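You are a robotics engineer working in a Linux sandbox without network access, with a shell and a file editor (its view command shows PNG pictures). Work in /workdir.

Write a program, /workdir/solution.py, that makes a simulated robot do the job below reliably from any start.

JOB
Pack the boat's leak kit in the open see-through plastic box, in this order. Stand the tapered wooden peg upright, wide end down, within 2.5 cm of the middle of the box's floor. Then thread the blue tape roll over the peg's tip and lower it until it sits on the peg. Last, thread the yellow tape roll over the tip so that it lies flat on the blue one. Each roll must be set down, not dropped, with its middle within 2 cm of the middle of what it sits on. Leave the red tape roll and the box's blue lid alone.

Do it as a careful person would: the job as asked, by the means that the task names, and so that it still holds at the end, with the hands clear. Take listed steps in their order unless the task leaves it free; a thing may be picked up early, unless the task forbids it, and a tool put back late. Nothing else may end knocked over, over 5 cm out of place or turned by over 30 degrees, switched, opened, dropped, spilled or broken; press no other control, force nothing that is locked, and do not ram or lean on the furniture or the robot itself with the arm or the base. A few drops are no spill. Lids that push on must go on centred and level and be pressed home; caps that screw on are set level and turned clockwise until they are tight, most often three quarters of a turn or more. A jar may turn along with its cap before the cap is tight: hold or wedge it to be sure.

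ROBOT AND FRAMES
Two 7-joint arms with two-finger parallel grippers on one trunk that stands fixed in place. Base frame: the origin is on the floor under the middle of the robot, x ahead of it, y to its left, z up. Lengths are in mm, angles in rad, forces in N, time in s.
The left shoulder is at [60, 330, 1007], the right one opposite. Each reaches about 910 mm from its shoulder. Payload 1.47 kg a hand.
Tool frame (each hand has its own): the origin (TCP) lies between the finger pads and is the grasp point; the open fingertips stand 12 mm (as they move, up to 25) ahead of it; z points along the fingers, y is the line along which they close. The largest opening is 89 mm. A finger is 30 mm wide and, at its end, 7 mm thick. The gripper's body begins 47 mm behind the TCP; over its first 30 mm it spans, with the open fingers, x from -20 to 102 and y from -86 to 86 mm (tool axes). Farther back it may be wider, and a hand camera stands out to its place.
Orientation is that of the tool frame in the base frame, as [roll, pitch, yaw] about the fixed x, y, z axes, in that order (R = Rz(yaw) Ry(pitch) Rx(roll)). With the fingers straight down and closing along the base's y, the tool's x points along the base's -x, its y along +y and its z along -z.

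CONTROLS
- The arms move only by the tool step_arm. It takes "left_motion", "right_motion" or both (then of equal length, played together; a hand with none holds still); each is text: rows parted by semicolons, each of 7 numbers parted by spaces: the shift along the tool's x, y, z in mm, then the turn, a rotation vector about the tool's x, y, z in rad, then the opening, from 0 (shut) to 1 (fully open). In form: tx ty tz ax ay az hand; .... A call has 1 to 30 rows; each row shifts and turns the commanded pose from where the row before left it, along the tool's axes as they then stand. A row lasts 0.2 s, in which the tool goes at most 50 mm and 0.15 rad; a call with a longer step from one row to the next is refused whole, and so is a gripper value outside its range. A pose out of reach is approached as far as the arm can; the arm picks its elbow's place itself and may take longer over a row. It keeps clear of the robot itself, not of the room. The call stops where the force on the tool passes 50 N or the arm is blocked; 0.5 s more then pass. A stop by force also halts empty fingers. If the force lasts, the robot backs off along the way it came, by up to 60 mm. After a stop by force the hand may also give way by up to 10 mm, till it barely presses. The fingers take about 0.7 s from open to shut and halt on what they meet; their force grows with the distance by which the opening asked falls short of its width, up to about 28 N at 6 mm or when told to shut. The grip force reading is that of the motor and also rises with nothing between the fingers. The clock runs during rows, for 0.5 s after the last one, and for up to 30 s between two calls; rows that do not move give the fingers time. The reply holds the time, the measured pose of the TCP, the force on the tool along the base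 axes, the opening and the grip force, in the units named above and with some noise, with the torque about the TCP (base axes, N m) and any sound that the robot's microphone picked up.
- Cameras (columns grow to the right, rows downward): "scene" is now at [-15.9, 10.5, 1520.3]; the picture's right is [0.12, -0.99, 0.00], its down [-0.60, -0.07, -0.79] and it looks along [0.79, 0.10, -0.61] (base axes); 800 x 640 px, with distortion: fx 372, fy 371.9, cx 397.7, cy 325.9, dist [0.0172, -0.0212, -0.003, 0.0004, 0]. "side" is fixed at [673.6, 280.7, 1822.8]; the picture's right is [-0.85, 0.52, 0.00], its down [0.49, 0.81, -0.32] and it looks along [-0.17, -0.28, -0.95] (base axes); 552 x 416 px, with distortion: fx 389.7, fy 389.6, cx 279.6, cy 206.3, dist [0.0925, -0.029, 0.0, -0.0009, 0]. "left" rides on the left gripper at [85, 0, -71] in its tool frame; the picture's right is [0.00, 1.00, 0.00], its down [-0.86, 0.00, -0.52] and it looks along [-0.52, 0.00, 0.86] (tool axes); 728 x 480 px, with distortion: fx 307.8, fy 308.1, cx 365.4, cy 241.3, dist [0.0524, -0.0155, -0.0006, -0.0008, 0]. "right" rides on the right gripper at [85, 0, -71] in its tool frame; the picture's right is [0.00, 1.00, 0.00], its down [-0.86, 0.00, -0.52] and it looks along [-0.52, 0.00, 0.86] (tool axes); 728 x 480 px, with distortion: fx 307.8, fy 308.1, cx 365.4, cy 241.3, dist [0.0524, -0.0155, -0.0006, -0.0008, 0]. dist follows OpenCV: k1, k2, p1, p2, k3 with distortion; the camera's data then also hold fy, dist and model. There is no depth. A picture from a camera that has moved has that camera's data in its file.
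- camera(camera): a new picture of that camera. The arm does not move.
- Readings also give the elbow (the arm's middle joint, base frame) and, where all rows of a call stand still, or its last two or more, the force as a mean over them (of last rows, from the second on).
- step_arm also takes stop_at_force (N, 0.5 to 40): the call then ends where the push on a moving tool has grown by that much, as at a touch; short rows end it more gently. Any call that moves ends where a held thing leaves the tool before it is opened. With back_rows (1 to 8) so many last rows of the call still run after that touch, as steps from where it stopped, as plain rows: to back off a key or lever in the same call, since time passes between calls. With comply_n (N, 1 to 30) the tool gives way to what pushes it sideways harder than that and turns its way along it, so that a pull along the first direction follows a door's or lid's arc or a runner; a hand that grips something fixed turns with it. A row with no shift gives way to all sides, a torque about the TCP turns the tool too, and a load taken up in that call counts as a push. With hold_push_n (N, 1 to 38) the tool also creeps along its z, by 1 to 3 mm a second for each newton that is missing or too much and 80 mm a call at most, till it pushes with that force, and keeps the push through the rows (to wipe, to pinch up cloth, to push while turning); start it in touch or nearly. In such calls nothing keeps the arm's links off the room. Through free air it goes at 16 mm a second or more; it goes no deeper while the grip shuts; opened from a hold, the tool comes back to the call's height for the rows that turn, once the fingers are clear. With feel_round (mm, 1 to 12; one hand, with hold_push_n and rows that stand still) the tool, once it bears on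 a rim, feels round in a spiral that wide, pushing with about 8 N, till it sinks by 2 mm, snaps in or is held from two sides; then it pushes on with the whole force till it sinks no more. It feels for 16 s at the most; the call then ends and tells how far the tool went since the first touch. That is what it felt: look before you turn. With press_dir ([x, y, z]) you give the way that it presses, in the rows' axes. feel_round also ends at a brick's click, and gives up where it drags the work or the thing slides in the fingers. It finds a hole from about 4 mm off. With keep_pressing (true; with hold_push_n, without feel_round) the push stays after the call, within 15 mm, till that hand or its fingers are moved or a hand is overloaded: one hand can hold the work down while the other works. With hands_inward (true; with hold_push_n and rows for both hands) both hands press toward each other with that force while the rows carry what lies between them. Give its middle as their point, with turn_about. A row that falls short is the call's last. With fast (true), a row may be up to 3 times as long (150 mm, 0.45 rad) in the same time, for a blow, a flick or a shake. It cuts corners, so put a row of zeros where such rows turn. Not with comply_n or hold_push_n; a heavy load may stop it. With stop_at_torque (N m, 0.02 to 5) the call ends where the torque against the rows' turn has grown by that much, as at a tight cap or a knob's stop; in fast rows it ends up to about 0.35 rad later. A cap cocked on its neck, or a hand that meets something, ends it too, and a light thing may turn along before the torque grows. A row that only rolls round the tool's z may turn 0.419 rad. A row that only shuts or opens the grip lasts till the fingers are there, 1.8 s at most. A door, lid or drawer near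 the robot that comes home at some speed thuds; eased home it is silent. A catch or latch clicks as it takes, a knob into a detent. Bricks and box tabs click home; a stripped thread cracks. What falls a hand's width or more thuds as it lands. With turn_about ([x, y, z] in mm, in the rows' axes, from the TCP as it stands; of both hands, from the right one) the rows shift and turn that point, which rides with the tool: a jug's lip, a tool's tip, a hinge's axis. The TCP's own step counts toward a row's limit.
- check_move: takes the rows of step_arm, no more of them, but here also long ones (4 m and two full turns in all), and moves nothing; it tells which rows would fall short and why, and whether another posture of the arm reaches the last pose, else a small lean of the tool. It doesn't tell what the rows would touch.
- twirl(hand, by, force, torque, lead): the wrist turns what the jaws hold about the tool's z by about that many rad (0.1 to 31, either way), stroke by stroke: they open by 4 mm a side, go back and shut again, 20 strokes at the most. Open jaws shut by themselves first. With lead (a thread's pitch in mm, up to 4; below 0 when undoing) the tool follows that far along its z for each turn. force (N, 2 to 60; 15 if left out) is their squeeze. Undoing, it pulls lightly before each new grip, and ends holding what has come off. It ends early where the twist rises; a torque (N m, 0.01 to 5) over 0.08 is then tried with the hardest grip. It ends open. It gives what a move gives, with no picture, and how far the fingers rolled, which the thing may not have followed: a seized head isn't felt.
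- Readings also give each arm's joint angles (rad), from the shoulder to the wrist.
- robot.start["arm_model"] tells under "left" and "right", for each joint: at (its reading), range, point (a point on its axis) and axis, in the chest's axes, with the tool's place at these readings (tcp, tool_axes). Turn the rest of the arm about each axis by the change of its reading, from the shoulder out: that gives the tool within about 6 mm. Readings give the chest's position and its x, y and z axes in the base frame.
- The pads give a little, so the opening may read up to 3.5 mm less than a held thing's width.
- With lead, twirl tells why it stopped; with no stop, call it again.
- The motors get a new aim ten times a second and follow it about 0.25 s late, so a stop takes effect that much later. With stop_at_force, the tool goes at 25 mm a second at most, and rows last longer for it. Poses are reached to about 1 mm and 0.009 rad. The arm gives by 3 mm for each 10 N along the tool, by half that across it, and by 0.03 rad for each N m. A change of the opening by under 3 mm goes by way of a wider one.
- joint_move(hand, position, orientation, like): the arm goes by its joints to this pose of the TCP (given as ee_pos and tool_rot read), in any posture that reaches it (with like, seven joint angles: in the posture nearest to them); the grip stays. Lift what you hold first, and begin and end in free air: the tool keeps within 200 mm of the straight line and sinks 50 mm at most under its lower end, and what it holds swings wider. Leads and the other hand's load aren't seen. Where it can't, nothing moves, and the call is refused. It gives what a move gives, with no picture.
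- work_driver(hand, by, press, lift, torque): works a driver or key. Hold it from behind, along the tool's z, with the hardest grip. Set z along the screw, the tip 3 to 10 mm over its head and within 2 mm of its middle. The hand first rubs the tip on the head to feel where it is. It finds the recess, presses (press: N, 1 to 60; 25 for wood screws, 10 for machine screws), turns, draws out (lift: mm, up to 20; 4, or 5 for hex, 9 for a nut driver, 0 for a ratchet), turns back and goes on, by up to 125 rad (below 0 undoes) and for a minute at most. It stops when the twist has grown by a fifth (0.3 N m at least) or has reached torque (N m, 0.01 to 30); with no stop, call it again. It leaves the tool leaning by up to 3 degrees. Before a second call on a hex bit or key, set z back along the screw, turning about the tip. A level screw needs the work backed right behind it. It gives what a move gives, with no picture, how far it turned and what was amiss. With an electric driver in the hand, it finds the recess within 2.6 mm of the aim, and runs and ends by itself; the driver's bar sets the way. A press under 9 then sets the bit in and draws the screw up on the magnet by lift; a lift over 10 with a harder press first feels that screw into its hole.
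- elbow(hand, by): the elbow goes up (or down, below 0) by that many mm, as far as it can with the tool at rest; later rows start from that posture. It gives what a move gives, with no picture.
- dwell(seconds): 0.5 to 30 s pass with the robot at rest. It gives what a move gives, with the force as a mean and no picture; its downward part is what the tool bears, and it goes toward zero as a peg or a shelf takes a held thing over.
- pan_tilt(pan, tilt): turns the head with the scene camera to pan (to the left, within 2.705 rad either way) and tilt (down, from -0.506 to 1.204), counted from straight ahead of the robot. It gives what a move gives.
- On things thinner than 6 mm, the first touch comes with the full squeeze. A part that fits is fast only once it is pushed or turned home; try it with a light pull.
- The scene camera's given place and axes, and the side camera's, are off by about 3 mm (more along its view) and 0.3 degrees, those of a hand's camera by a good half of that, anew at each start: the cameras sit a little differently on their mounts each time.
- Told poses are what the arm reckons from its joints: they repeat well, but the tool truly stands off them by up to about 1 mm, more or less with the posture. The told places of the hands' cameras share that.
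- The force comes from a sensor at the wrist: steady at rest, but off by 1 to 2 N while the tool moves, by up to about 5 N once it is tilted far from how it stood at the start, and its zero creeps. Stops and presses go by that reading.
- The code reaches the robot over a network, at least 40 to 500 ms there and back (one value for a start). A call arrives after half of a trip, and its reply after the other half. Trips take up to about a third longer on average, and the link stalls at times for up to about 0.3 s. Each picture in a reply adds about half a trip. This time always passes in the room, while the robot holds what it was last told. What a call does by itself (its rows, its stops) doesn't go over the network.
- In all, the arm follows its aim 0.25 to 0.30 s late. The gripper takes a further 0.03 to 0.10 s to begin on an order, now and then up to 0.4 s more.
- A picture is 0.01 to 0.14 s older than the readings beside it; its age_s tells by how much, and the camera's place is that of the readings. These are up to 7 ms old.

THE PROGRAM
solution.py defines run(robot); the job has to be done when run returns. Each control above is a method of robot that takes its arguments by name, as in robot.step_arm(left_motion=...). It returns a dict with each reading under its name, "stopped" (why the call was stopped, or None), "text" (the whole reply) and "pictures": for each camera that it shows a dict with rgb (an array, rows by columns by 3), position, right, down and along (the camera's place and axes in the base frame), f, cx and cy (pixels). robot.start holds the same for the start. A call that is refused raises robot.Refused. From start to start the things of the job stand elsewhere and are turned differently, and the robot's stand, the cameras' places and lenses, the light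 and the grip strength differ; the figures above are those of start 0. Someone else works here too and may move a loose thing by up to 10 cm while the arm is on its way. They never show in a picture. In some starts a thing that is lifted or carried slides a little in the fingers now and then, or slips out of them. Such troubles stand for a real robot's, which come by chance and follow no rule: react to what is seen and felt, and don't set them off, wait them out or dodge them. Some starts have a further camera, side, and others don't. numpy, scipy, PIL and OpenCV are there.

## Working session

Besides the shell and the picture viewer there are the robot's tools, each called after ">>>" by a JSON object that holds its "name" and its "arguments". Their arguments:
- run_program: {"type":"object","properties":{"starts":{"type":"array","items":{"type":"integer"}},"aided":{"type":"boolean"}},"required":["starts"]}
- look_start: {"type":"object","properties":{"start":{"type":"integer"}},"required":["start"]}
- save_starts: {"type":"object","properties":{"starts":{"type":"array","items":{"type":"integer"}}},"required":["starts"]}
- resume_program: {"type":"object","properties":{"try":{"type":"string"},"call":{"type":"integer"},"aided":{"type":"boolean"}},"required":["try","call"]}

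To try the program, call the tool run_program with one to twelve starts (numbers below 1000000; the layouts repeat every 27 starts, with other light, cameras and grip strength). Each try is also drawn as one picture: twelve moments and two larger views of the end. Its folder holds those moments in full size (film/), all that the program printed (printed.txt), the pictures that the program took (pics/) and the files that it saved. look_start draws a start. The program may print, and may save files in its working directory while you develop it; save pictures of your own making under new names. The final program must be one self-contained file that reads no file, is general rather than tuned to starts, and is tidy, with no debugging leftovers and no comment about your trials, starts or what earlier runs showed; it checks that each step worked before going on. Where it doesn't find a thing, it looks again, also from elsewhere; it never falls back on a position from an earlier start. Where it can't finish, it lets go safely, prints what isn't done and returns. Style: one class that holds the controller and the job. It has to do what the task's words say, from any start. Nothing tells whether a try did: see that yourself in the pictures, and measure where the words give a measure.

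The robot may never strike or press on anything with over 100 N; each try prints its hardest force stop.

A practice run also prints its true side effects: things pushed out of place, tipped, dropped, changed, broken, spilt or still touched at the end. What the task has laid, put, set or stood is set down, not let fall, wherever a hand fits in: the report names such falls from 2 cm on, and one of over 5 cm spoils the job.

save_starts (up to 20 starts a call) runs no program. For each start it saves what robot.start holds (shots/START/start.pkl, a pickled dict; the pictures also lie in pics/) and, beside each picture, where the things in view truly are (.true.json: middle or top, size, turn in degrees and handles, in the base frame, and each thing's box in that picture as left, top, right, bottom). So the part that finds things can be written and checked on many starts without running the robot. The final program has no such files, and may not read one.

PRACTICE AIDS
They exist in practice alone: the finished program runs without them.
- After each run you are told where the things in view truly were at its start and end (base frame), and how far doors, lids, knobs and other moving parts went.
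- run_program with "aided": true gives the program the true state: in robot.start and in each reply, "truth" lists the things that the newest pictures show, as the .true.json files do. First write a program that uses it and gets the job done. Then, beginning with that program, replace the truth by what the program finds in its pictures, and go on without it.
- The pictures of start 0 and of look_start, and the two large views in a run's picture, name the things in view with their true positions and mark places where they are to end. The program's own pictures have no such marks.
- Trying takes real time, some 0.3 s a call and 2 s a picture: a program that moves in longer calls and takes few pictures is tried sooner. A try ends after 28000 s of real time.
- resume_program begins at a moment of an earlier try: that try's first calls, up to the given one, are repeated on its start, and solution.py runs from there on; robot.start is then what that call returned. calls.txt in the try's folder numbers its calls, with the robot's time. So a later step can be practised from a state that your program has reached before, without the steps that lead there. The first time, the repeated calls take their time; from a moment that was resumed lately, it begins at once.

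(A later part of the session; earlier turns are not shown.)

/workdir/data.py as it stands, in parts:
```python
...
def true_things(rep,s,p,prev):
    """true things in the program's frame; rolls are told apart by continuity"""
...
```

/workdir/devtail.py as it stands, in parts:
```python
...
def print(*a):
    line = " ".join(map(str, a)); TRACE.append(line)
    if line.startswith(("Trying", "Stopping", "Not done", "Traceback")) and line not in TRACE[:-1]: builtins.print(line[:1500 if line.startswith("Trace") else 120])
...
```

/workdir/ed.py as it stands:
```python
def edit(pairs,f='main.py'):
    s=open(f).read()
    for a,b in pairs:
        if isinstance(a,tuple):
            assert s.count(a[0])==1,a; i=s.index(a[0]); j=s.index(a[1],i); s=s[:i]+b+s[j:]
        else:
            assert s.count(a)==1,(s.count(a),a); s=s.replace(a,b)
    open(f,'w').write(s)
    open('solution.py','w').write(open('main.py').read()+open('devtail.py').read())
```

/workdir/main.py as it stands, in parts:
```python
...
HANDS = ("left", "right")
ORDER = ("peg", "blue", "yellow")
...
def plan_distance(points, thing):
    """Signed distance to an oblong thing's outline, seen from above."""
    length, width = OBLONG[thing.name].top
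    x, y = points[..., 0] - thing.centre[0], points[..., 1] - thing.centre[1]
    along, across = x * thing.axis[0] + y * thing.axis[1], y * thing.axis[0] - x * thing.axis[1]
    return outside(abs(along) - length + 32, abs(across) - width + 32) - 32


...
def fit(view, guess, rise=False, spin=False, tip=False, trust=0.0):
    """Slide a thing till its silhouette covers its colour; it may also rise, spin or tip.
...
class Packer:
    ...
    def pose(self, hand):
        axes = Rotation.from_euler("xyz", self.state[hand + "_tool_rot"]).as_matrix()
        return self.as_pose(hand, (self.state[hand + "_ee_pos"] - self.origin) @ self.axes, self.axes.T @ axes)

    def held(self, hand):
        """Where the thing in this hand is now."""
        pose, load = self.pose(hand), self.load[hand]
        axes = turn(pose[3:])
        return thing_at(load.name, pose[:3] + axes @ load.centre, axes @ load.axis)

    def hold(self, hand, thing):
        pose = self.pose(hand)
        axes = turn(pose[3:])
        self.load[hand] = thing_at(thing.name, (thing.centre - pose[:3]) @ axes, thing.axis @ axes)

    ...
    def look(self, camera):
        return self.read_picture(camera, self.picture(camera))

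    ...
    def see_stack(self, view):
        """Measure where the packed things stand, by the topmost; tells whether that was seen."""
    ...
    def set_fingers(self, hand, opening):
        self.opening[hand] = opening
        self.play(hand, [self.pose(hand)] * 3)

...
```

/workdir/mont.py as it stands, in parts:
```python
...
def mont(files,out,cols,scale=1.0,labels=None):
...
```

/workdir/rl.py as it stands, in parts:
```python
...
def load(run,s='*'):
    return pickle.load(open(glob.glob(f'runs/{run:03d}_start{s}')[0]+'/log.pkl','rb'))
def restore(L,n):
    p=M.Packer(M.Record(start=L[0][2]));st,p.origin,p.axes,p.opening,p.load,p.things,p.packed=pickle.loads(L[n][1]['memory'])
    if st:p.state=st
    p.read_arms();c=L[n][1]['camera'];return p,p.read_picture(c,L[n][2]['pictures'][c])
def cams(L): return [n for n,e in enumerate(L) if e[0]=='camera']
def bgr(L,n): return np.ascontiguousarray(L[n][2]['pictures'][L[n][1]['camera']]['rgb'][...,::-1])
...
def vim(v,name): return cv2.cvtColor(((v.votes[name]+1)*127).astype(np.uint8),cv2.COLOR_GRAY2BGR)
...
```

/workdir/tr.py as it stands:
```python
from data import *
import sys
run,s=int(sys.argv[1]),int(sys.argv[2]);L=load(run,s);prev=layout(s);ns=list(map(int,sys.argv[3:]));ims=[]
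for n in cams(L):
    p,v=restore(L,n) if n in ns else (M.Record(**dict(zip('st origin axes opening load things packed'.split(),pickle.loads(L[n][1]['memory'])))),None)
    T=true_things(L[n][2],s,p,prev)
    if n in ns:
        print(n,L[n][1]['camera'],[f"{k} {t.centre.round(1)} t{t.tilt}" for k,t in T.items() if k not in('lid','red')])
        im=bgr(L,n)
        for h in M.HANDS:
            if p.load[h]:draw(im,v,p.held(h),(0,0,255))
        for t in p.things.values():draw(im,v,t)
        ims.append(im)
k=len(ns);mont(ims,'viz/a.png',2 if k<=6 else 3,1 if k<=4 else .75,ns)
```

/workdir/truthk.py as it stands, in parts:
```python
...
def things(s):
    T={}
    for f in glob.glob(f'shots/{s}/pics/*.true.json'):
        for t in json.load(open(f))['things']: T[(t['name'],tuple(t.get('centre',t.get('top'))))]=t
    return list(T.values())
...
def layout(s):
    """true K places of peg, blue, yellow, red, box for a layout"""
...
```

```bash
cd /workdir && cat > t_last.py <<'E'
from data import *
import sys
ims=[];lab=[]
for d in sorted(glob.glob(sys.argv[1])):
    s=int(d.split('start')[1]);L=pickle.load(open(d+'/log.pkl','rb'))
    for n in cams(L):
        mem=M.Record(**dict(zip('st origin axes opening load things packed'.split(),pickle.loads(L[n][1]['memory']))));c=L[n][1]['camera']
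        if c in M.HANDS and mem.packed and mem.load[c] and n+1<len(L) and L[n+1][1].get('stop_at_force'):
            p,v=restore(L,n)
            ims+=[np.hstack([bgr(L,n)[230:450,255:475],vim(v,'peg')[230:450,255:475]])];lab+=[f'{s} {np.degrees(p.pose(c)[4]):.0f}']
mont(ims,'viz/a.png',4,.9,lab)
E
OMP_NUM_THREADS=1 python t_last.py 'runs/009*'
```

```text
(no output)
```

View /workdir/viz/a.png

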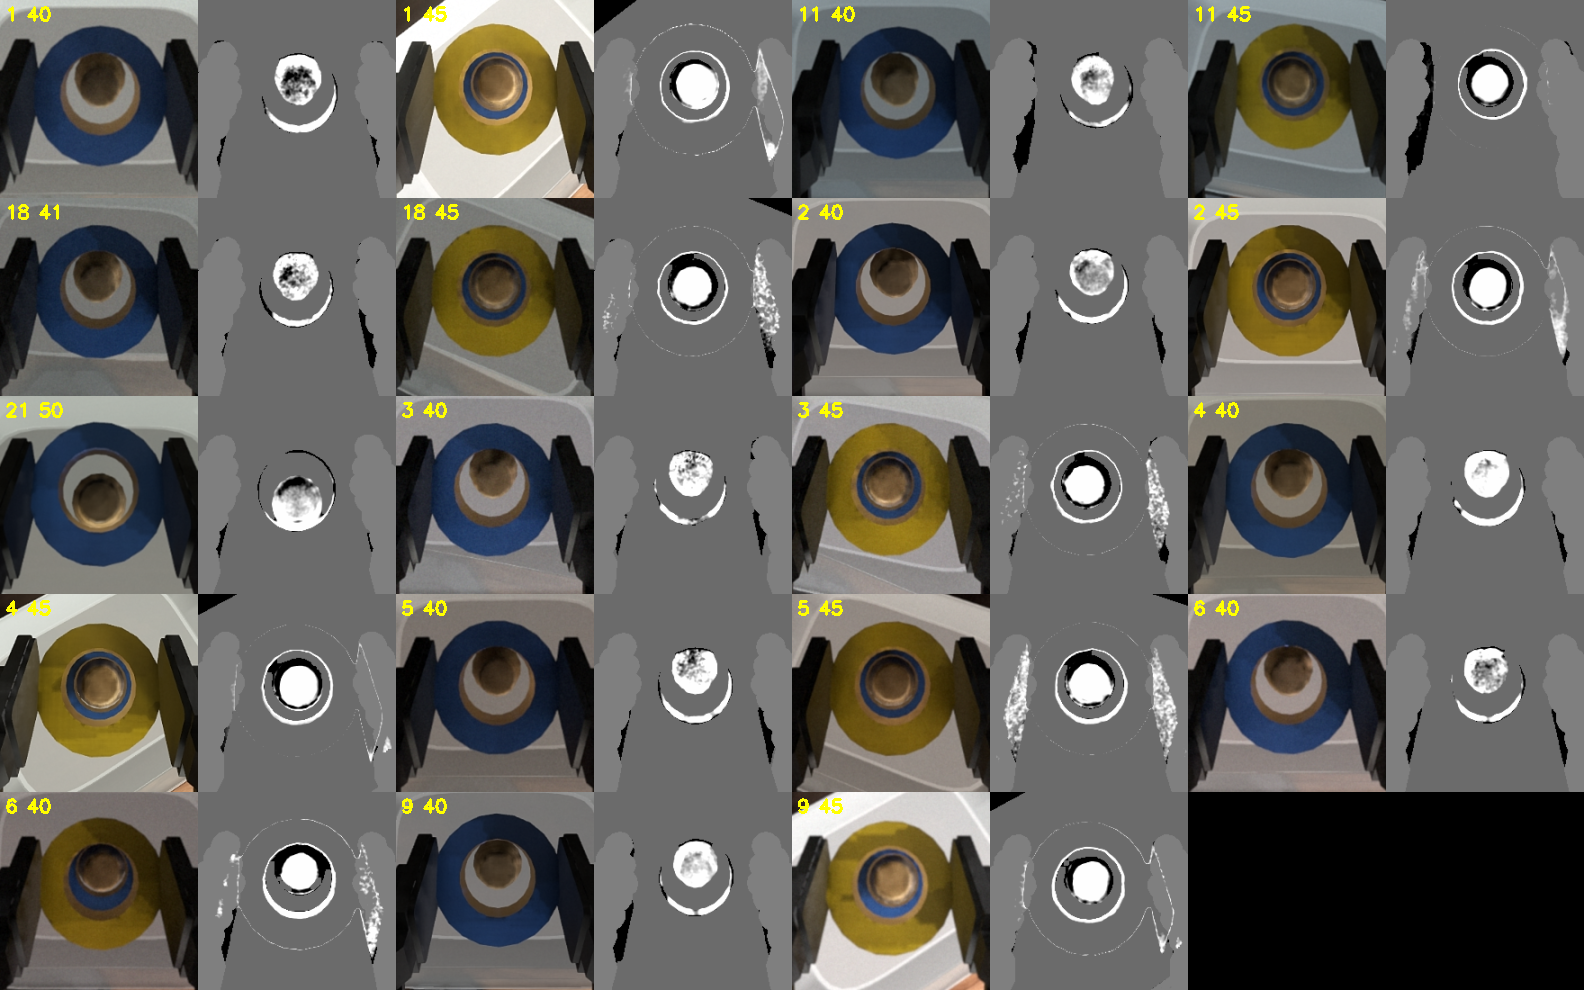

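```bash
cd /workdir && cat > t_dist.py <<'E'
from data import *
import sys
from scipy.spatial.transform import Rotation as R
for d in sorted(glob.glob(sys.argv[1])):
    if not glob.glob(d+'/log.pkl'):continue
    s=int(d.split('start')[1]);L=pickle.load(open(d+'/log.pkl','rb'));prev=layout(s);out=d[5:];last={};inh={}
    for n in cams(L):
        mem=M.Record(**dict(zip('st origin axes opening load things packed'.split(),pickle.loads(L[n][1]['memory']))))
        if mem.st is None:continue
        T=true_things(L[n][2],s,mem,prev);held={l.name:h for h,l in mem.load.items() if l};c=L[n][1]['camera']
        closing=n+1<len(L) and L[n+1][1].get(c+'_motion','').endswith(' 0.0000') and not held
        for k,t in T.items():
            w=mem.origin+mem.axes@t.centre
            def tool(h):return (w-mem.st[h+'_ee_pos'])@R.from_euler('xyz',mem.st[h+'_tool_rot']).as_matrix()
            if k in held:
                q=tool(held[k]);last.pop(k,0)
                if k in inh and (np.linalg.norm(q-inh[k])>2 or t.tilt>2):out+=f' | #{n} {k} slid {(q-inh[k]).round()} tilt {t.tilt}'
                inh[k]=q
            else:
                if k in last and np.linalg.norm(w-last[k])>4:out+=f' | #{n} {k} moved {((w-last[k])@mem.axes).round()} tilt {t.tilt}'
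                last[k]=w;inh.pop(k,0)
                if closing:inh[k]=tool(c)
    print(out)
E
OMP_NUM_THREADS=1 python t_dist.py 'runs/00[789]*'
```

```text
007_start7
008_start0
008_start10 | #53 blue slid [0. 2. 1.] tilt 0 | #75 yellow slid [ 1.  2. -1.] tilt 0
008_start15 | #49 peg moved [-5. -4.  0.] tilt 0 | #49 box moved [-5. -5.  0.] tilt 0 | #54 peg moved [-5. -2.  0.] tilt 0 | #54 box moved [-5. -2.  0.] tilt 0 | #62 peg moved [-0. -4.  0.] tilt 0 | #81 yellow slid [-0.  2.  1.] tilt 0
008_start18
008_start21
008_start8 | #8 peg moved [55. 25.  0.] tilt 0 | #10 peg moved [33. 14.  0.] tilt 0
009_start1
009_start11 | #8 peg moved [-90.  13.   0.] tilt 0 | #21 peg slid [ 1.  3. -0.] tilt 0 | #41 blue slid [-0.  4.  1.] tilt 1
009_start18
009_start2
009_start21 | #16 peg slid [ 2. -1.  0.] tilt 0 | #65 blue slid [-1. -0.  0.] tilt 51 | #66 blue slid [0. 0. 0.] tilt 51 | #73 blue slid [-1. -0.  1.] tilt 51 | #75 blue slid [-0. -0. -0.] tilt 51
009_start3 | #8 peg moved [ 9. 63.  1.] tilt 0 | #10 peg moved [ 4. 30. -1.] tilt 0 | #18 peg slid [-0. -2. -1.] tilt 1
009_start4
009_start5 | #8 peg moved [-72.  10.   0.] tilt 0 | #22 peg slid [0. 1. 0.] tilt 7 | #58 yellow slid [1. 2. 1.] tilt 1
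009_start6 | #8 peg moved [12. 98.  0.] tilt 0
009_start9 | #34 blue slid [1. 3. 0.] tilt 1
```

```bash
cd /workdir && python - <<'E'
from ed import edit
edit([
('''        self.opening = {hand: 89.0 for hand in HANDS}
''','''        self.mounts = {camera: np.zeros(3) for camera in self.gains}
        self.opening = {hand: 89.0 for hand in HANDS}
'''),
('''        view.close = camera in HANDS
''','''        view.close = camera in HANDS
        view.position += view.axes @ self.mounts[camera]
'''),
('''    def see_load(self, hand, view):''','''    def gauge_camera(self, hand, view, roll):
        """Correct a hand camera's place along its line of sight, by the size of a roll at a known height."""
        seeming = fit(view, roll, rise=True)
        if seeming.match > 0.8 and np.linalg.norm(roll.centre - seeming.centre) < 12:
            self.mounts[hand] += (roll.centre - seeming.centre) @ view.axes

    def see_load(self, hand, view):'''),
('''        thing = fit(self.look(hand), self.things[name], trust=0.005)
''','''        view = self.look(hand)
        thing = fit(view, self.things[name], trust=0.005)
'''),
('''        self.set_fingers(hand, 0.0)
''','''        if shape.hole:
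            self.gauge_camera(hand, view, thing)
        self.set_fingers(hand, 0.0)
'''),
])
E
cat > t_cal.py <<'E'
from data import *
import sys
for d in sorted(glob.glob(sys.argv[1])):
    if not glob.glob(d+'/log.pkl'):continue
    s=int(d.split('start')[1]);L=pickle.load(open(d+'/log.pkl','rb'));prev=layout(s);out=d[5:];mounts={h:np.zeros(3) for h in M.HANDS};load=None;stack=None
    for n in cams(L):
        mem=M.Record(**dict(zip('st origin axes opening load things packed'.split(),pickle.loads(L[n][1]['memory']))))
        T=true_things(L[n][2],s,mem,prev);c=L[n][1]['camera']
        if c not in M.HANDS or not mem.packed:continue
        nxt=L[n+1][1] if n+1<len(L) else {}
        closing=not mem.load[c] and nxt.get(c+'_motion','').endswith(' 0.0000')
        if not(closing or mem.load[c]):continue
        p,v=restore(L,n);p.mounts.update(mounts);v.position+=v.axes@mounts[c];k=M.ORDER[len(p.packed)]
        if closing:
            t=M.fit(v,p.things[k],trust=.005)
            if len(sys.argv)<3:p.gauge_camera(c,v,t)
            p.hold(c,t);load=p.load[c];stack=None
        elif M.plan_distance(p.pose(c)[:3],p.things['box'])<30 and 'peg' in T:
            p.load[c]=load;p.see_load(c,v);load=p.load[c];h=p.held(c)
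            if stack is None:p.see_stack(v);stack=p.things['peg'].centre.copy()
            if nxt.get('stop_at_force'):out+=f' | {k} z err {h.centre[2]-T[k].centre[2]:.1f} rel err {(h.centre-T[k].centre-stack+T["peg"].centre)[:2].round(1)}'
    print(out)
E
export OMP_NUM_THREADS=1; python t_cal.py 'runs/00[789]*' > /tmp/a & python t_cal.py 'runs/00[789]*' no >/tmp/b; wait; cat /tmp/a; echo; cat /tmp/b
```

```text
007_start7 | blue z err 4.1 rel err [-1.  0.] | yellow z err -2.9 rel err [-1.5  0.5]
008_start0 | blue z err 2.2 rel err [-1.  -0.4] | yellow z err -1.1 rel err [-0.1  0. ]
008_start10 | blue z err 5.3 rel err [-0.1 -1.5] | yellow z err 1.5 rel err [-1.7  0.7]
008_start15 | blue z err 2.5 rel err [-0.2 -0.3] | yellow z err -1.7 rel err [-0.3  0.3]
008_start18
008_start21
008_start8 | blue z err 7.5 rel err [1.3 0.4] | yellow z err 0.1 rel err [ 0.9 -0.1]
009_start1 | blue z err 2.5 rel err [1.1 0.6] | yellow z err 2.0 rel err [ 0.5 -1.4]
009_start11 | blue z err 3.4 rel err [-1.6 -1.3] | yellow z err 2.4 rel err [ 0.1 -0.1]
009_start18 | blue z err 3.2 rel err [-0.8  1. ] | yellow z err -0.2 rel err [0.5 0.2]
009_start2 | blue z err 4.0 rel err [-0.1 -1.1] | yellow z err -2.9 rel err [ 0.8 -0.9]
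009_start21 | blue z err 1.4 rel err [-2.6  0.5]
009_start3 | blue z err 1.7 rel err [-0.7 -1.1] | yellow z err -3.8 rel err [0.1 0.3]
009_start4 | blue z err 2.0 rel err [ 0.3 -0.2] | yellow z err 1.1 rel err [-0.  -0.4]
009_start5 | blue z err 2.5 rel err [-0.3  0.9] | yellow z err -1.4 rel err [ 0.6 -0.1]
009_start6 | blue z err 4.4 rel err [ 0.5 -0.3] | yellow z err 0.5 rel err [ 1.2 -0.8]
009_start9 | blue z err 3.6 rel err [ 0.6 -0.9] | yellow z err -1.2 rel err [ 0.1 -1.7]

007_start7 | blue z err 3.8 rel err [-1. -0.] | yellow z err -1.6 rel err [-2.1  0.5]
008_start0 | blue z err 7.0 rel err [-2.4 -0.5] | yellow z err 3.3 rel err [-0.9 -0.4]
008_start10 | blue z err 9.1 rel err [-0.3  0.1] | yellow z err 1.7 rel err [-1.8  0.7]
008_start15 | blue z err 0.4 rel err [-0.  -0.3] | yellow z err -0.4 rel err [-0.5  0.4]
008_start18
008_start21
008_start8 | blue z err 7.8 rel err [1.3 0.5] | yellow z err 4.0 rel err [0.2 0.4]
009_start1 | blue z err 7.5 rel err [-0.4  0.7] | yellow z err 2.2 rel err [ 0.4 -1.4]
009_start11 | blue z err 2.0 rel err [-1.6 -1.2] | yellow z err -2.5 rel err [ 1.3 -0.3]
009_start18 | blue z err 4.4 rel err [-1.2  1. ] | yellow z err 1.2 rel err [0.2 0.1]
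009_start2 | blue z err 2.6 rel err [ 0.4 -1.1] | yellow z err -1.5 rel err [ 0.6 -0.7]
009_start21 | blue z err 9.3 rel err [-6.1  0.4]
009_start3 | blue z err 0.6 rel err [-0.2 -1. ] | yellow z err -2.6 rel err [-0.3  0.2]
009_start4 | blue z err 2.2 rel err [ 0.3 -0.3] | yellow z err 2.7 rel err [-0.2 -0.4]
009_start5 | blue z err 6.7 rel err [-0.5  0.6] | yellow z err -0.9 rel err [ 0.4 -0. ]
009_start6 | blue z err 4.6 rel err [-0.  -0.3] | yellow z err -0.7 rel err [ 0.5 -0.5]
009_start9 | blue z err 3.5 rel err [ 0.7 -0.9] | yellow z err -1.0 rel err [ 0.  -1.7]
```

```bash
cd /workdir && python - <<'E'
from ed import edit
edit([
(('        found = fit(view, self.held(hand), rise=True','        if found.match > 0.4:\n            self.hold'),'''        found = fit(view, self.held(hand), trust=0.03 if name == "peg" else 0.002)
        slid = fit(view, found, rise=True, trust=0.03 if name == "peg" else 0.002)
        tipped = fit(view, slid, rise=True, tip=True, trust=0.01)
        if tipped.match > slid.match + 0.08:
            found = tipped
        elif abs(slid.centre[2] - found.centre[2]) > 8:
            found = slid
'''),
])
E
export OMP_NUM_THREADS=1; python t_cal.py 'runs/00[789]*'; cat fake.py; cat stress.py; cat dbg.py
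```

```text
007_start7 | blue z err -0.6 rel err [-2.3  0.4] | yellow z err -0.5 rel err [-1.3  0.2]
008_start0 | blue z err 0.1 rel err [-0.9  0. ] | yellow z err 1.8 rel err [ 0.3 -0. ]
008_start10 | blue z err 0.8 rel err [-0.6 -0.7] | yellow z err 2.9 rel err [-1.8  0.8]
008_start15 | blue z err 0.6 rel err [-0.1 -0.1] | yellow z err 0.7 rel err [-0.2  0.1]
008_start18
008_start21
008_start8 | blue z err 3.0 rel err [-0.5  0.6] | yellow z err 0.5 rel err [ 1.  -0.2]
009_start1 | blue z err 0.1 rel err [0.1 0.9] | yellow z err 4.2 rel err [ 0.3 -1.4]
009_start11 | blue z err 1.4 rel err [-2.6 -1.3] | yellow z err 6.2 rel err [ 0.2 -0.2]
009_start18 | blue z err 0.9 rel err [-2.1  1. ] | yellow z err 3.4 rel err [0.7 0.1]
009_start2 | blue z err 0.6 rel err [-0.9 -0.3] | yellow z err 0.1 rel err [ 0.8 -1. ]
009_start21 | blue z err -0.8 rel err [-2.7  0.7]
009_start3 | blue z err 1.2 rel err [-0.8 -1. ] | yellow z err -0.5 rel err [0.3 0.4]
009_start4 | blue z err -0.5 rel err [-0.5  0.5] | yellow z err 3.6 rel err [-0.1 -0.5]
009_start5 | blue z err 0.1 rel err [-1.   0.8] | yellow z err 0.9 rel err [0.9 0. ]
009_start6 | blue z err -0.1 rel err [-0.8  0.6] | yellow z err 1.9 rel err [ 1.4 -0.7]
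009_start9 | blue z err -0.1 rel err [-1.2  0.2] | yellow z err -1.9 rel err [ 0.  -1.5]
import pickle,time,sys,copy,numpy as np,main as M
from scipy.spatial.transform import Rotation as Rot
from truthk import *
np.set_printoptions(precision=2,suppress=True,linewidth=200)
class Fake:
    class Refused(Exception):pass
    def __init__(s,seed,world=None):
        s.start=pickle.load(open(f'shots/{seed}/start.pkl','rb'));s.st={k:copy.copy(v) for k,v in s.start.items() if k!='pictures'};s.seed=seed;s.t=0;s.calls=0;s.pics=0
    def reply(s): s.calls+=1;s.st['stopped']=None;return dict(s.st)
    def pan_tilt(s,**k):return s.reply()
    def dwell(s,**k):return s.reply()
    def step_arm(s,stop_at_force=None,**k):
        (key,text),=k.items();h=key.split('_')[0];p=s.p;arm=p.arms[h]
        rows=np.array([[float(v) for v in r.split()] for r in text.split(';')])
        assert len(rows)<=30 and np.linalg.norm(rows[:,:3],axis=1).max()<=50 and np.linalg.norm(rows[:,3:6],axis=1).max()<=.15,rows
        pos=np.array(s.st[h+'_ee_pos']);R=Rot.from_euler('xyz',s.st[h+'_tool_rot']).as_matrix();q=np.array(s.st[h+'_joint angles'])[None];stop=None
        for r in rows:
            s.t+=max(.2,np.linalg.norm(r[:3])/25 if stop_at_force else 0)
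            pos=pos+R@r[:3];R=R@Rot.from_rotvec(r[3:6]).as_matrix()
            pk=(pos-p.origin)@p.axes;Rk=p.axes.T@R
            for _ in range(4):
                tcp,ax,pts,hg=M.forward(arm,q)
                J=np.concatenate([np.cross(hg,tcp[:,None]-pts),300*hg],-1)[0]
                e=np.r_[pk-tcp[0],300*Rot.from_matrix(Rk@ax[0].T).as_rotvec()]
                q=np.clip(q+J@np.linalg.solve(J.T@J+30*np.eye(6),e*(.5 if _<2 else 1)),*np.array(s.start['arm_model'][h]['range']).T)
            if np.linalg.norm(e)>20:print('   SHORT',e)
            if s.held.get(h):
                l=s.held[h];w=s.world[l.name];w.centre=pk+Rk@l.centre;w.axis=Rk@l.axis
                if stop_at_force:
                    z=p.goal(l.name)[0].centre[2] if M.plan_distance(w.centre,s.world['box'])<0 else p.resting(l.name,w.centre,None if abs(w.axis[2])>.5 else 0).centre[2]
                    if w.centre[2]<z:stop='touch';break
        s.t+=.5
        op=rows[-1,6]*89
        if op<1:
            if not s.held.get(h):
                for n in M.ORDER:
                    w=s.world[n]
                    if np.linalg.norm(w.centre-pk)<35: s.held[h]=M.thing_at(n,(w.centre-pk)@Rk,w.axis@Rk);s.log.append(f'{h[0].upper()} pick {n} h{np.degrees(p.pose(h)[3]):.0f} t{np.degrees(p.pose(h)[4]):.0f}');break
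            if s.held.get(h):op=M.ROUND[s.held[h].name].width
        elif s.held.get(h):
            s.log.append(f'put {s.world[s.held[h].name].centre.round()} h{np.degrees(p.pose(h)[3]):.0f} t{np.degrees(p.pose(h)[4]):.0f};');s.held[h]=None
        s.st.update({h+'_ee_pos':list(pos),h+'_tool_rot':list(Rot.from_matrix(R).as_euler('xyz')),h+'_joint angles':list(q[0]),h+'_opening':op})
        return dict(s.reply(),stopped=stop)
def seen(w):
    t=M.thing_at(w.name,w.centre,w.axis);t.match=t.purity=.9;t.area=1000;return t
class P(M.Packer):
    def find_kitchen(s): s.axes,s.origin=frame(s.robot.seed);s.read_arms()
    def match_corner(s,*a):pass
    def picture(s,c):pass
    def read_picture(s,c,p): s.robot.pics+=1;return M.Record(close=c in M.HANDS,world=s.robot.world)
    def detect(s,view,name): return seen(s.robot.world[name])
M.rate=lambda view,t:M.Record(**vars(M.thing_at(t.name,t.centre,t.axis)),match=0,shown=1,purity=0)
P.in_plain_sight=lambda *a:True
M.fit=lambda view,guess,**k:seen(view.world[guess.name])
def trial(seed,change=None):
    r=Fake(seed);p=P(r);r.p=p;l=layout(seed);r.held={};r.log=[]
    r.world={n:p.resting(n,l[n]) for n in M.ROUND}
    r.world['box']=p.resting('box',l['box'],l['box'][2]);r.world['lid']=p.resting('lid',l['lid'],np.pi/2)
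    if change:change(r.world,p)
    t=time.process_time();p.run()
    print(seed,'OK' if len(p.packed)==3 else 'FAIL',f'cpu {time.process_time()-t:.0f} sim {r.t:.0f} calls {r.calls} pics {r.pics}',' '.join(r.log),flush=True)
    return p
if __name__=='__main__':
    for s in map(int,sys.argv[1:]) if len(sys.argv)>1 else range(27): trial(s)
from dbg import *
watch()
def free(p,world,t):
    P=M.rims(t)[:2].reshape(-1,3);P=np.r_[P,[t.centre]]
    if t.centre[0]<(18 if t.name!='box' else 45):return False
    if min(M.block_distance(P,B).min() for B in M.FIXTURES)<(15 if t.name!='box' else 5):return False
    for o in world.values():
        if o.name!=t.name and (M.plan_distance(P,o) if o.name in M.OBLONG else M.thing_distance(P*(1,1,0)+(0,0,9),o)).min()<15:return False
    if t.name=='box' and min(M.plan_distance(o.centre,t) for o in world.values() if o.name!='box')<0:return False
    return True
def change(k,mode):
    rng=np.random.default_rng(k)
    def f(world,p):
        name={'move':rng.choice(['peg','blue','yellow']),'box':'box','lie':'peg','edge':rng.choice(['blue','yellow'])}[mode]
        for _ in range(2000):
            c=world[name].centre+M.level(rng.uniform(0,7))*rng.uniform(40,100)
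            if mode in('lie','edge'):c=[rng.uniform(20,160),rng.uniform(200,550)]
            t=p.resting(name,c,np.arctan2(*world[name].axis[1::-1])+rng.uniform(-.2,.2) if mode=='box' else None if mode=='move' else rng.uniform(0,7))
            if free(p,world,t):world[name]=t;print('>>',mode,k,name,t.centre.round(),t.axis,end=' ');return
    return f
if __name__=='__main__':
    for k in map(int,sys.argv[2:]): trial(k%27,change(k,sys.argv[1]))
from fake import *
def setup(seed):
    r=Fake(seed);p=P(r);r.p=p;l=layout(seed);r.held={};r.log=[]
    r.world={n:p.resting(n,l[n]) for n in M.ROUND}
    r.world['box']=p.resting('box',l['box'],l['box'][2]);r.world['lid']=p.resting('lid',l['lid'],np.pi/2)
    p.find_kitchen();p.read_arms();p.choose_parks();p.survey(['box','peg']);return p
def table(p,thing,rise=M.LIFT,hover=M.HOVER):
    for h in M.HANDS:
        c,ps=p.holds(h,thing,rise,hover);print(' ',h,' '.join(f't{np.degrees(t):.0f}/h{np.degrees(q[3]):.0f}:{x:.1f}' for t,x,q in zip(M.TILTS,c,ps) if x<1000))
if __name__=='__main__':
    p=setup(18);print(p.parks,[a.points[0] for a in p.arms.values()]);table(p,p.things['peg']);table(p,*p.goal('peg'),0);print(p.plan('peg'))
    p=setup(21);print(p.parks,[a.points[0] for a in p.arms.values()]);p.things['peg']=p.goal('peg')[0];p.packed=['peg'];table(p,p.things['blue']);table(p,*p.goal('blue'),0);print([s.centre for s in p.stopovers('blue',[None])])
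def why(p,hand,poses,load=None,opening=None):
    links,strain=M.follow(p.arms[hand],p.joints(hand),poses[None])
    opening=opening or p.opening[hand] or p.state[hand+'_opening'];load=p.load[hand]
    tool=np.concatenate(list(M.hand_balls(opening))+([M.thing_balls(load)] if load else []))
    b=np.r_[M.carried(tool,poses[-1]),links[0,-1]];out=[]
    for k,B in enumerate([M.COUNTER,*M.FIXTURES]):
        g=M.block_distance(b[:,:3],B)-b[:,3];out.append((g.min().round(),f'fix{k-1}',g.argmin()-len(tool)))
    for n,t in p.things.items():
        g=M.thing_distance(b[:,:3],t)-b[:,3];out.append((g.min().round(),n,g.argmin()-len(tool)))
    print('   strain',strain[0,-1].round(1),strain.max().round(1),'gap',p.gaps(hand,poses[None,-1:],links[:,-1:],opening,load=load).round(),[(float(a),b,int(c)) for a,b,c in sorted(out)[:3]])
def watch():
    old=M.Packer.route
    def route(p,hand,goal):
        try:return old(p,hand,goal)
        except RuntimeError:
            print('  route fail',hand,p.pose(hand),goal);why(p,hand,p.pose(hand)[None]);why(p,hand,np.linspace(p.pose(hand),goal,40));raise
    M.Packer.route=route
```

```bash
cd /workdir && grep -h "^lower" runs/009*/trace.txt | awk '{printf "%.0f ", $(NF-1)}'; echo; grep -h "^inspect" runs/009*/trace.txt | awk '{printf "%s %s; ", $1,$(NF-2)}'; echo; grep -v "^detect" runs/009_start11/trace.txt | cut -c1-200 | sed -n 1,30p;  grep "^detect.*peg" runs/009_start11/trace.txt | head -5; python tr.py 9 11 6 8
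```

```text
0 8 4 -7 -0 2 6 -5 -0 2 5 3 -7 0 2 -4 4 5 47 0 0 1 -5 0 3 3 -0 1 6 1 -4 0 6 2 -4 -0 4 -1 -5 
inspect(peg, m0.89; inspect(blue, m0.78; inspect(yellow, m0.98; inspect(peg, m0.75; inspect(blue, m0.83; inspect(yellow, m0.97; inspect(peg, m0.83; inspect(blue, m0.81; inspect(yellow, m0.98; inspect(peg, m0.83; inspect(blue, m0.81; inspect(yellow, m0.97; inspect(peg, m0.93; inspect(peg, m0.77; inspect(blue, m0.82; inspect(yellow, m0.98; inspect(peg, m0.89; inspect(blue, m0.81; inspect(yellow, m0.98; inspect(peg, m0.81; inspect(blue, m0.79; inspect(yellow, m0.96; inspect(peg, m0.82; inspect(blue, m0.78; inspect(yellow, m0.97; inspect(peg, m0.86; inspect(blue, m0.80; inspect(yellow, m0.96; 
match_kitchen(<>) -> True [ 565.85 -344.93  910.  ] 0.0010 [2.6s]
route(left, [-189.97  619.96  227.     -0.17    0.      0.  ]) -> [array([-189.97,  619.96,  227.  ,   -0.17,    0.  ,    0.  ])]  [0.0s]
  #1 t9 l 29r [-190.2  620.3  226.5] [-10.   0.  -0.] F[-0.3, 0.2, -0.3] op88.8 g0.1   
route(right, [-190.76   71.1   227.      0.17    0.      0.  ]) -> [array([-190.76,   71.1 ,  227.  ,    0.17,    0.  ,    0.  ])]  [0.0s]
  #2 t16 r 28r [-190.7   70.9  228.2] [10.  0.  0.] F[-0.3, 0.0, 0.0] op88.8 g0.0   
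  #4 camera scene
route(right, [-90.  110.  210.    0.1   0.9   0. ]) -> [array([-90. , 110. , 210. ,   0.1,   0.9,   0. ])]  [0.0s]
  #5 t21 r 10r [-89.6 109.5 209.8] [ 6. 52. -0.] F[-1.1, 0.4, -0.2] op88.8 g0.0   
  #6 camera right
match_corner(<>) -> None [ 566.35 -350.93  910.  ] 0.0010 [0.0s]
plan(peg) -> <plan right [132.57 265.48  61.68   0.52   0.7   -0.  ] None>  [1.8s]
route(right, [ 93.61 242.98 115.3    0.52   0.7   -0.  ]) -> [array([ 93.61, 242.98, 115.3 ,   0.52,   0.7 ,  -0.  ])]  [0.0s]
  #7 t27 r 8r [ 93.4 243.9 115.1] [30. 40.  0.] F[-0.4, 0.3, 0.4] op52.0 g0.1   
  #8 camera right
Trying again: the peg is no longer where it was
route(right, [-190.76   71.1   227.      0.17    0.      0.  ]) -> [array([-190.76,   71.1 ,  227.  ,    0.17,    0.  ,    0.  ])]  [0.0s]
  #9 t31 r 11r [-192.6   70.6  225.4] [10.  0. -0.] F[-0.3, 0.0, 0.0] op52.0 g0.1   
  #11 camera scene
route(right, [-40.  330.  210.    0.    0.9   0. ]) -> [array([-40. , 330. , 210. ,   0. ,   0.9,   0. ])]  [0.0s]
  #12 t36 r 11r [-38.9 330.1 210.7] [-0. 51.  0.] F[-0.9, 0.5, -0.3] op52.0 g0.1   
  #13 camera right
plan(peg) -> <plan right [ 42.83 281.05  62.24   0.     0.61  -0.  ] None>  [1.6s]
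route(right, [  2.68 281.05 119.58   0.     0.61  -0.  ]) -> [array([  2.68, 281.05, 119.58,   0.  ,   0.61,  -0.  ])]  [0.0s]
  #14 t41 r 4r [  2.5 280.7 120.2] [ 0. 35.  0.] F[-0.7, 0.7, 0.1] op52.0 g0.0   
  #15 camera right
  #16 t44 r 5r [ 14.4 281.4 103.1] [ 0. 35.  0.] F[-0.3, 0.2, 0.1] op52.0 g0.0 6.0  
  #17 t47 r 13r [ 42.5 280.8  62.4] [-0. 35. -0.] F[-0.5, 0.4, 0.2] op52.0 g0.0 6.0  
  #18 camera right
  #19 t50 r 3r [ 42.3 280.7  62.5] [-0. 35. -0.] F[-0.6, 0.1, 0.1] op29.2 g27.7   
hold(right, <peg [ 49.2 280.9  37.5] [0. 0. 1.] m0.71 p0.83>) -> None <peg [ 49.2 280.9  37.5] [-0. -0.  1.] m0.00 p0.00><peg [-8.8 -0.3 24.4] [ 0.58  0.   -0.82] m0.00 p0.00> [0.0s]
detect(<>, peg) -> <peg [138.9 268.   37.5] [0. 0. 1.] m0.85 p1.00>  [0.2s]
detect(<>, peg) -> <peg [138.4 268.9  37.5] [0. 0. 1.] m0.90 p1.00>  [0.1s]
detect(<>, peg) -> None  [0.0s]
detect(<>, peg) -> <peg [ 48.  285.6  37.5] [0. 0. 1.] m0.80 p1.00>  [0.1s]
detect(<>, peg) -> <peg [ 49.  281.   37.5] [0. 0. 1.] m0.92 p1.00>  [0.2s]
6 right ['peg [139.4 264.8  37.5] t0', 'blue [ 79.6 464.9   9. ] t0', 'yellow [236.7 535.7   9. ] t0', 'box [ 79.3 104.9  34. ] t0']
8 right ['peg [ 48.9 283.9  37.5] t0', 'blue [ 79.1 470.9   9. ] t0', 'yellow [236.2 541.7   9. ] t0', 'box [ 78.8 110.9  34. ] t0']
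```

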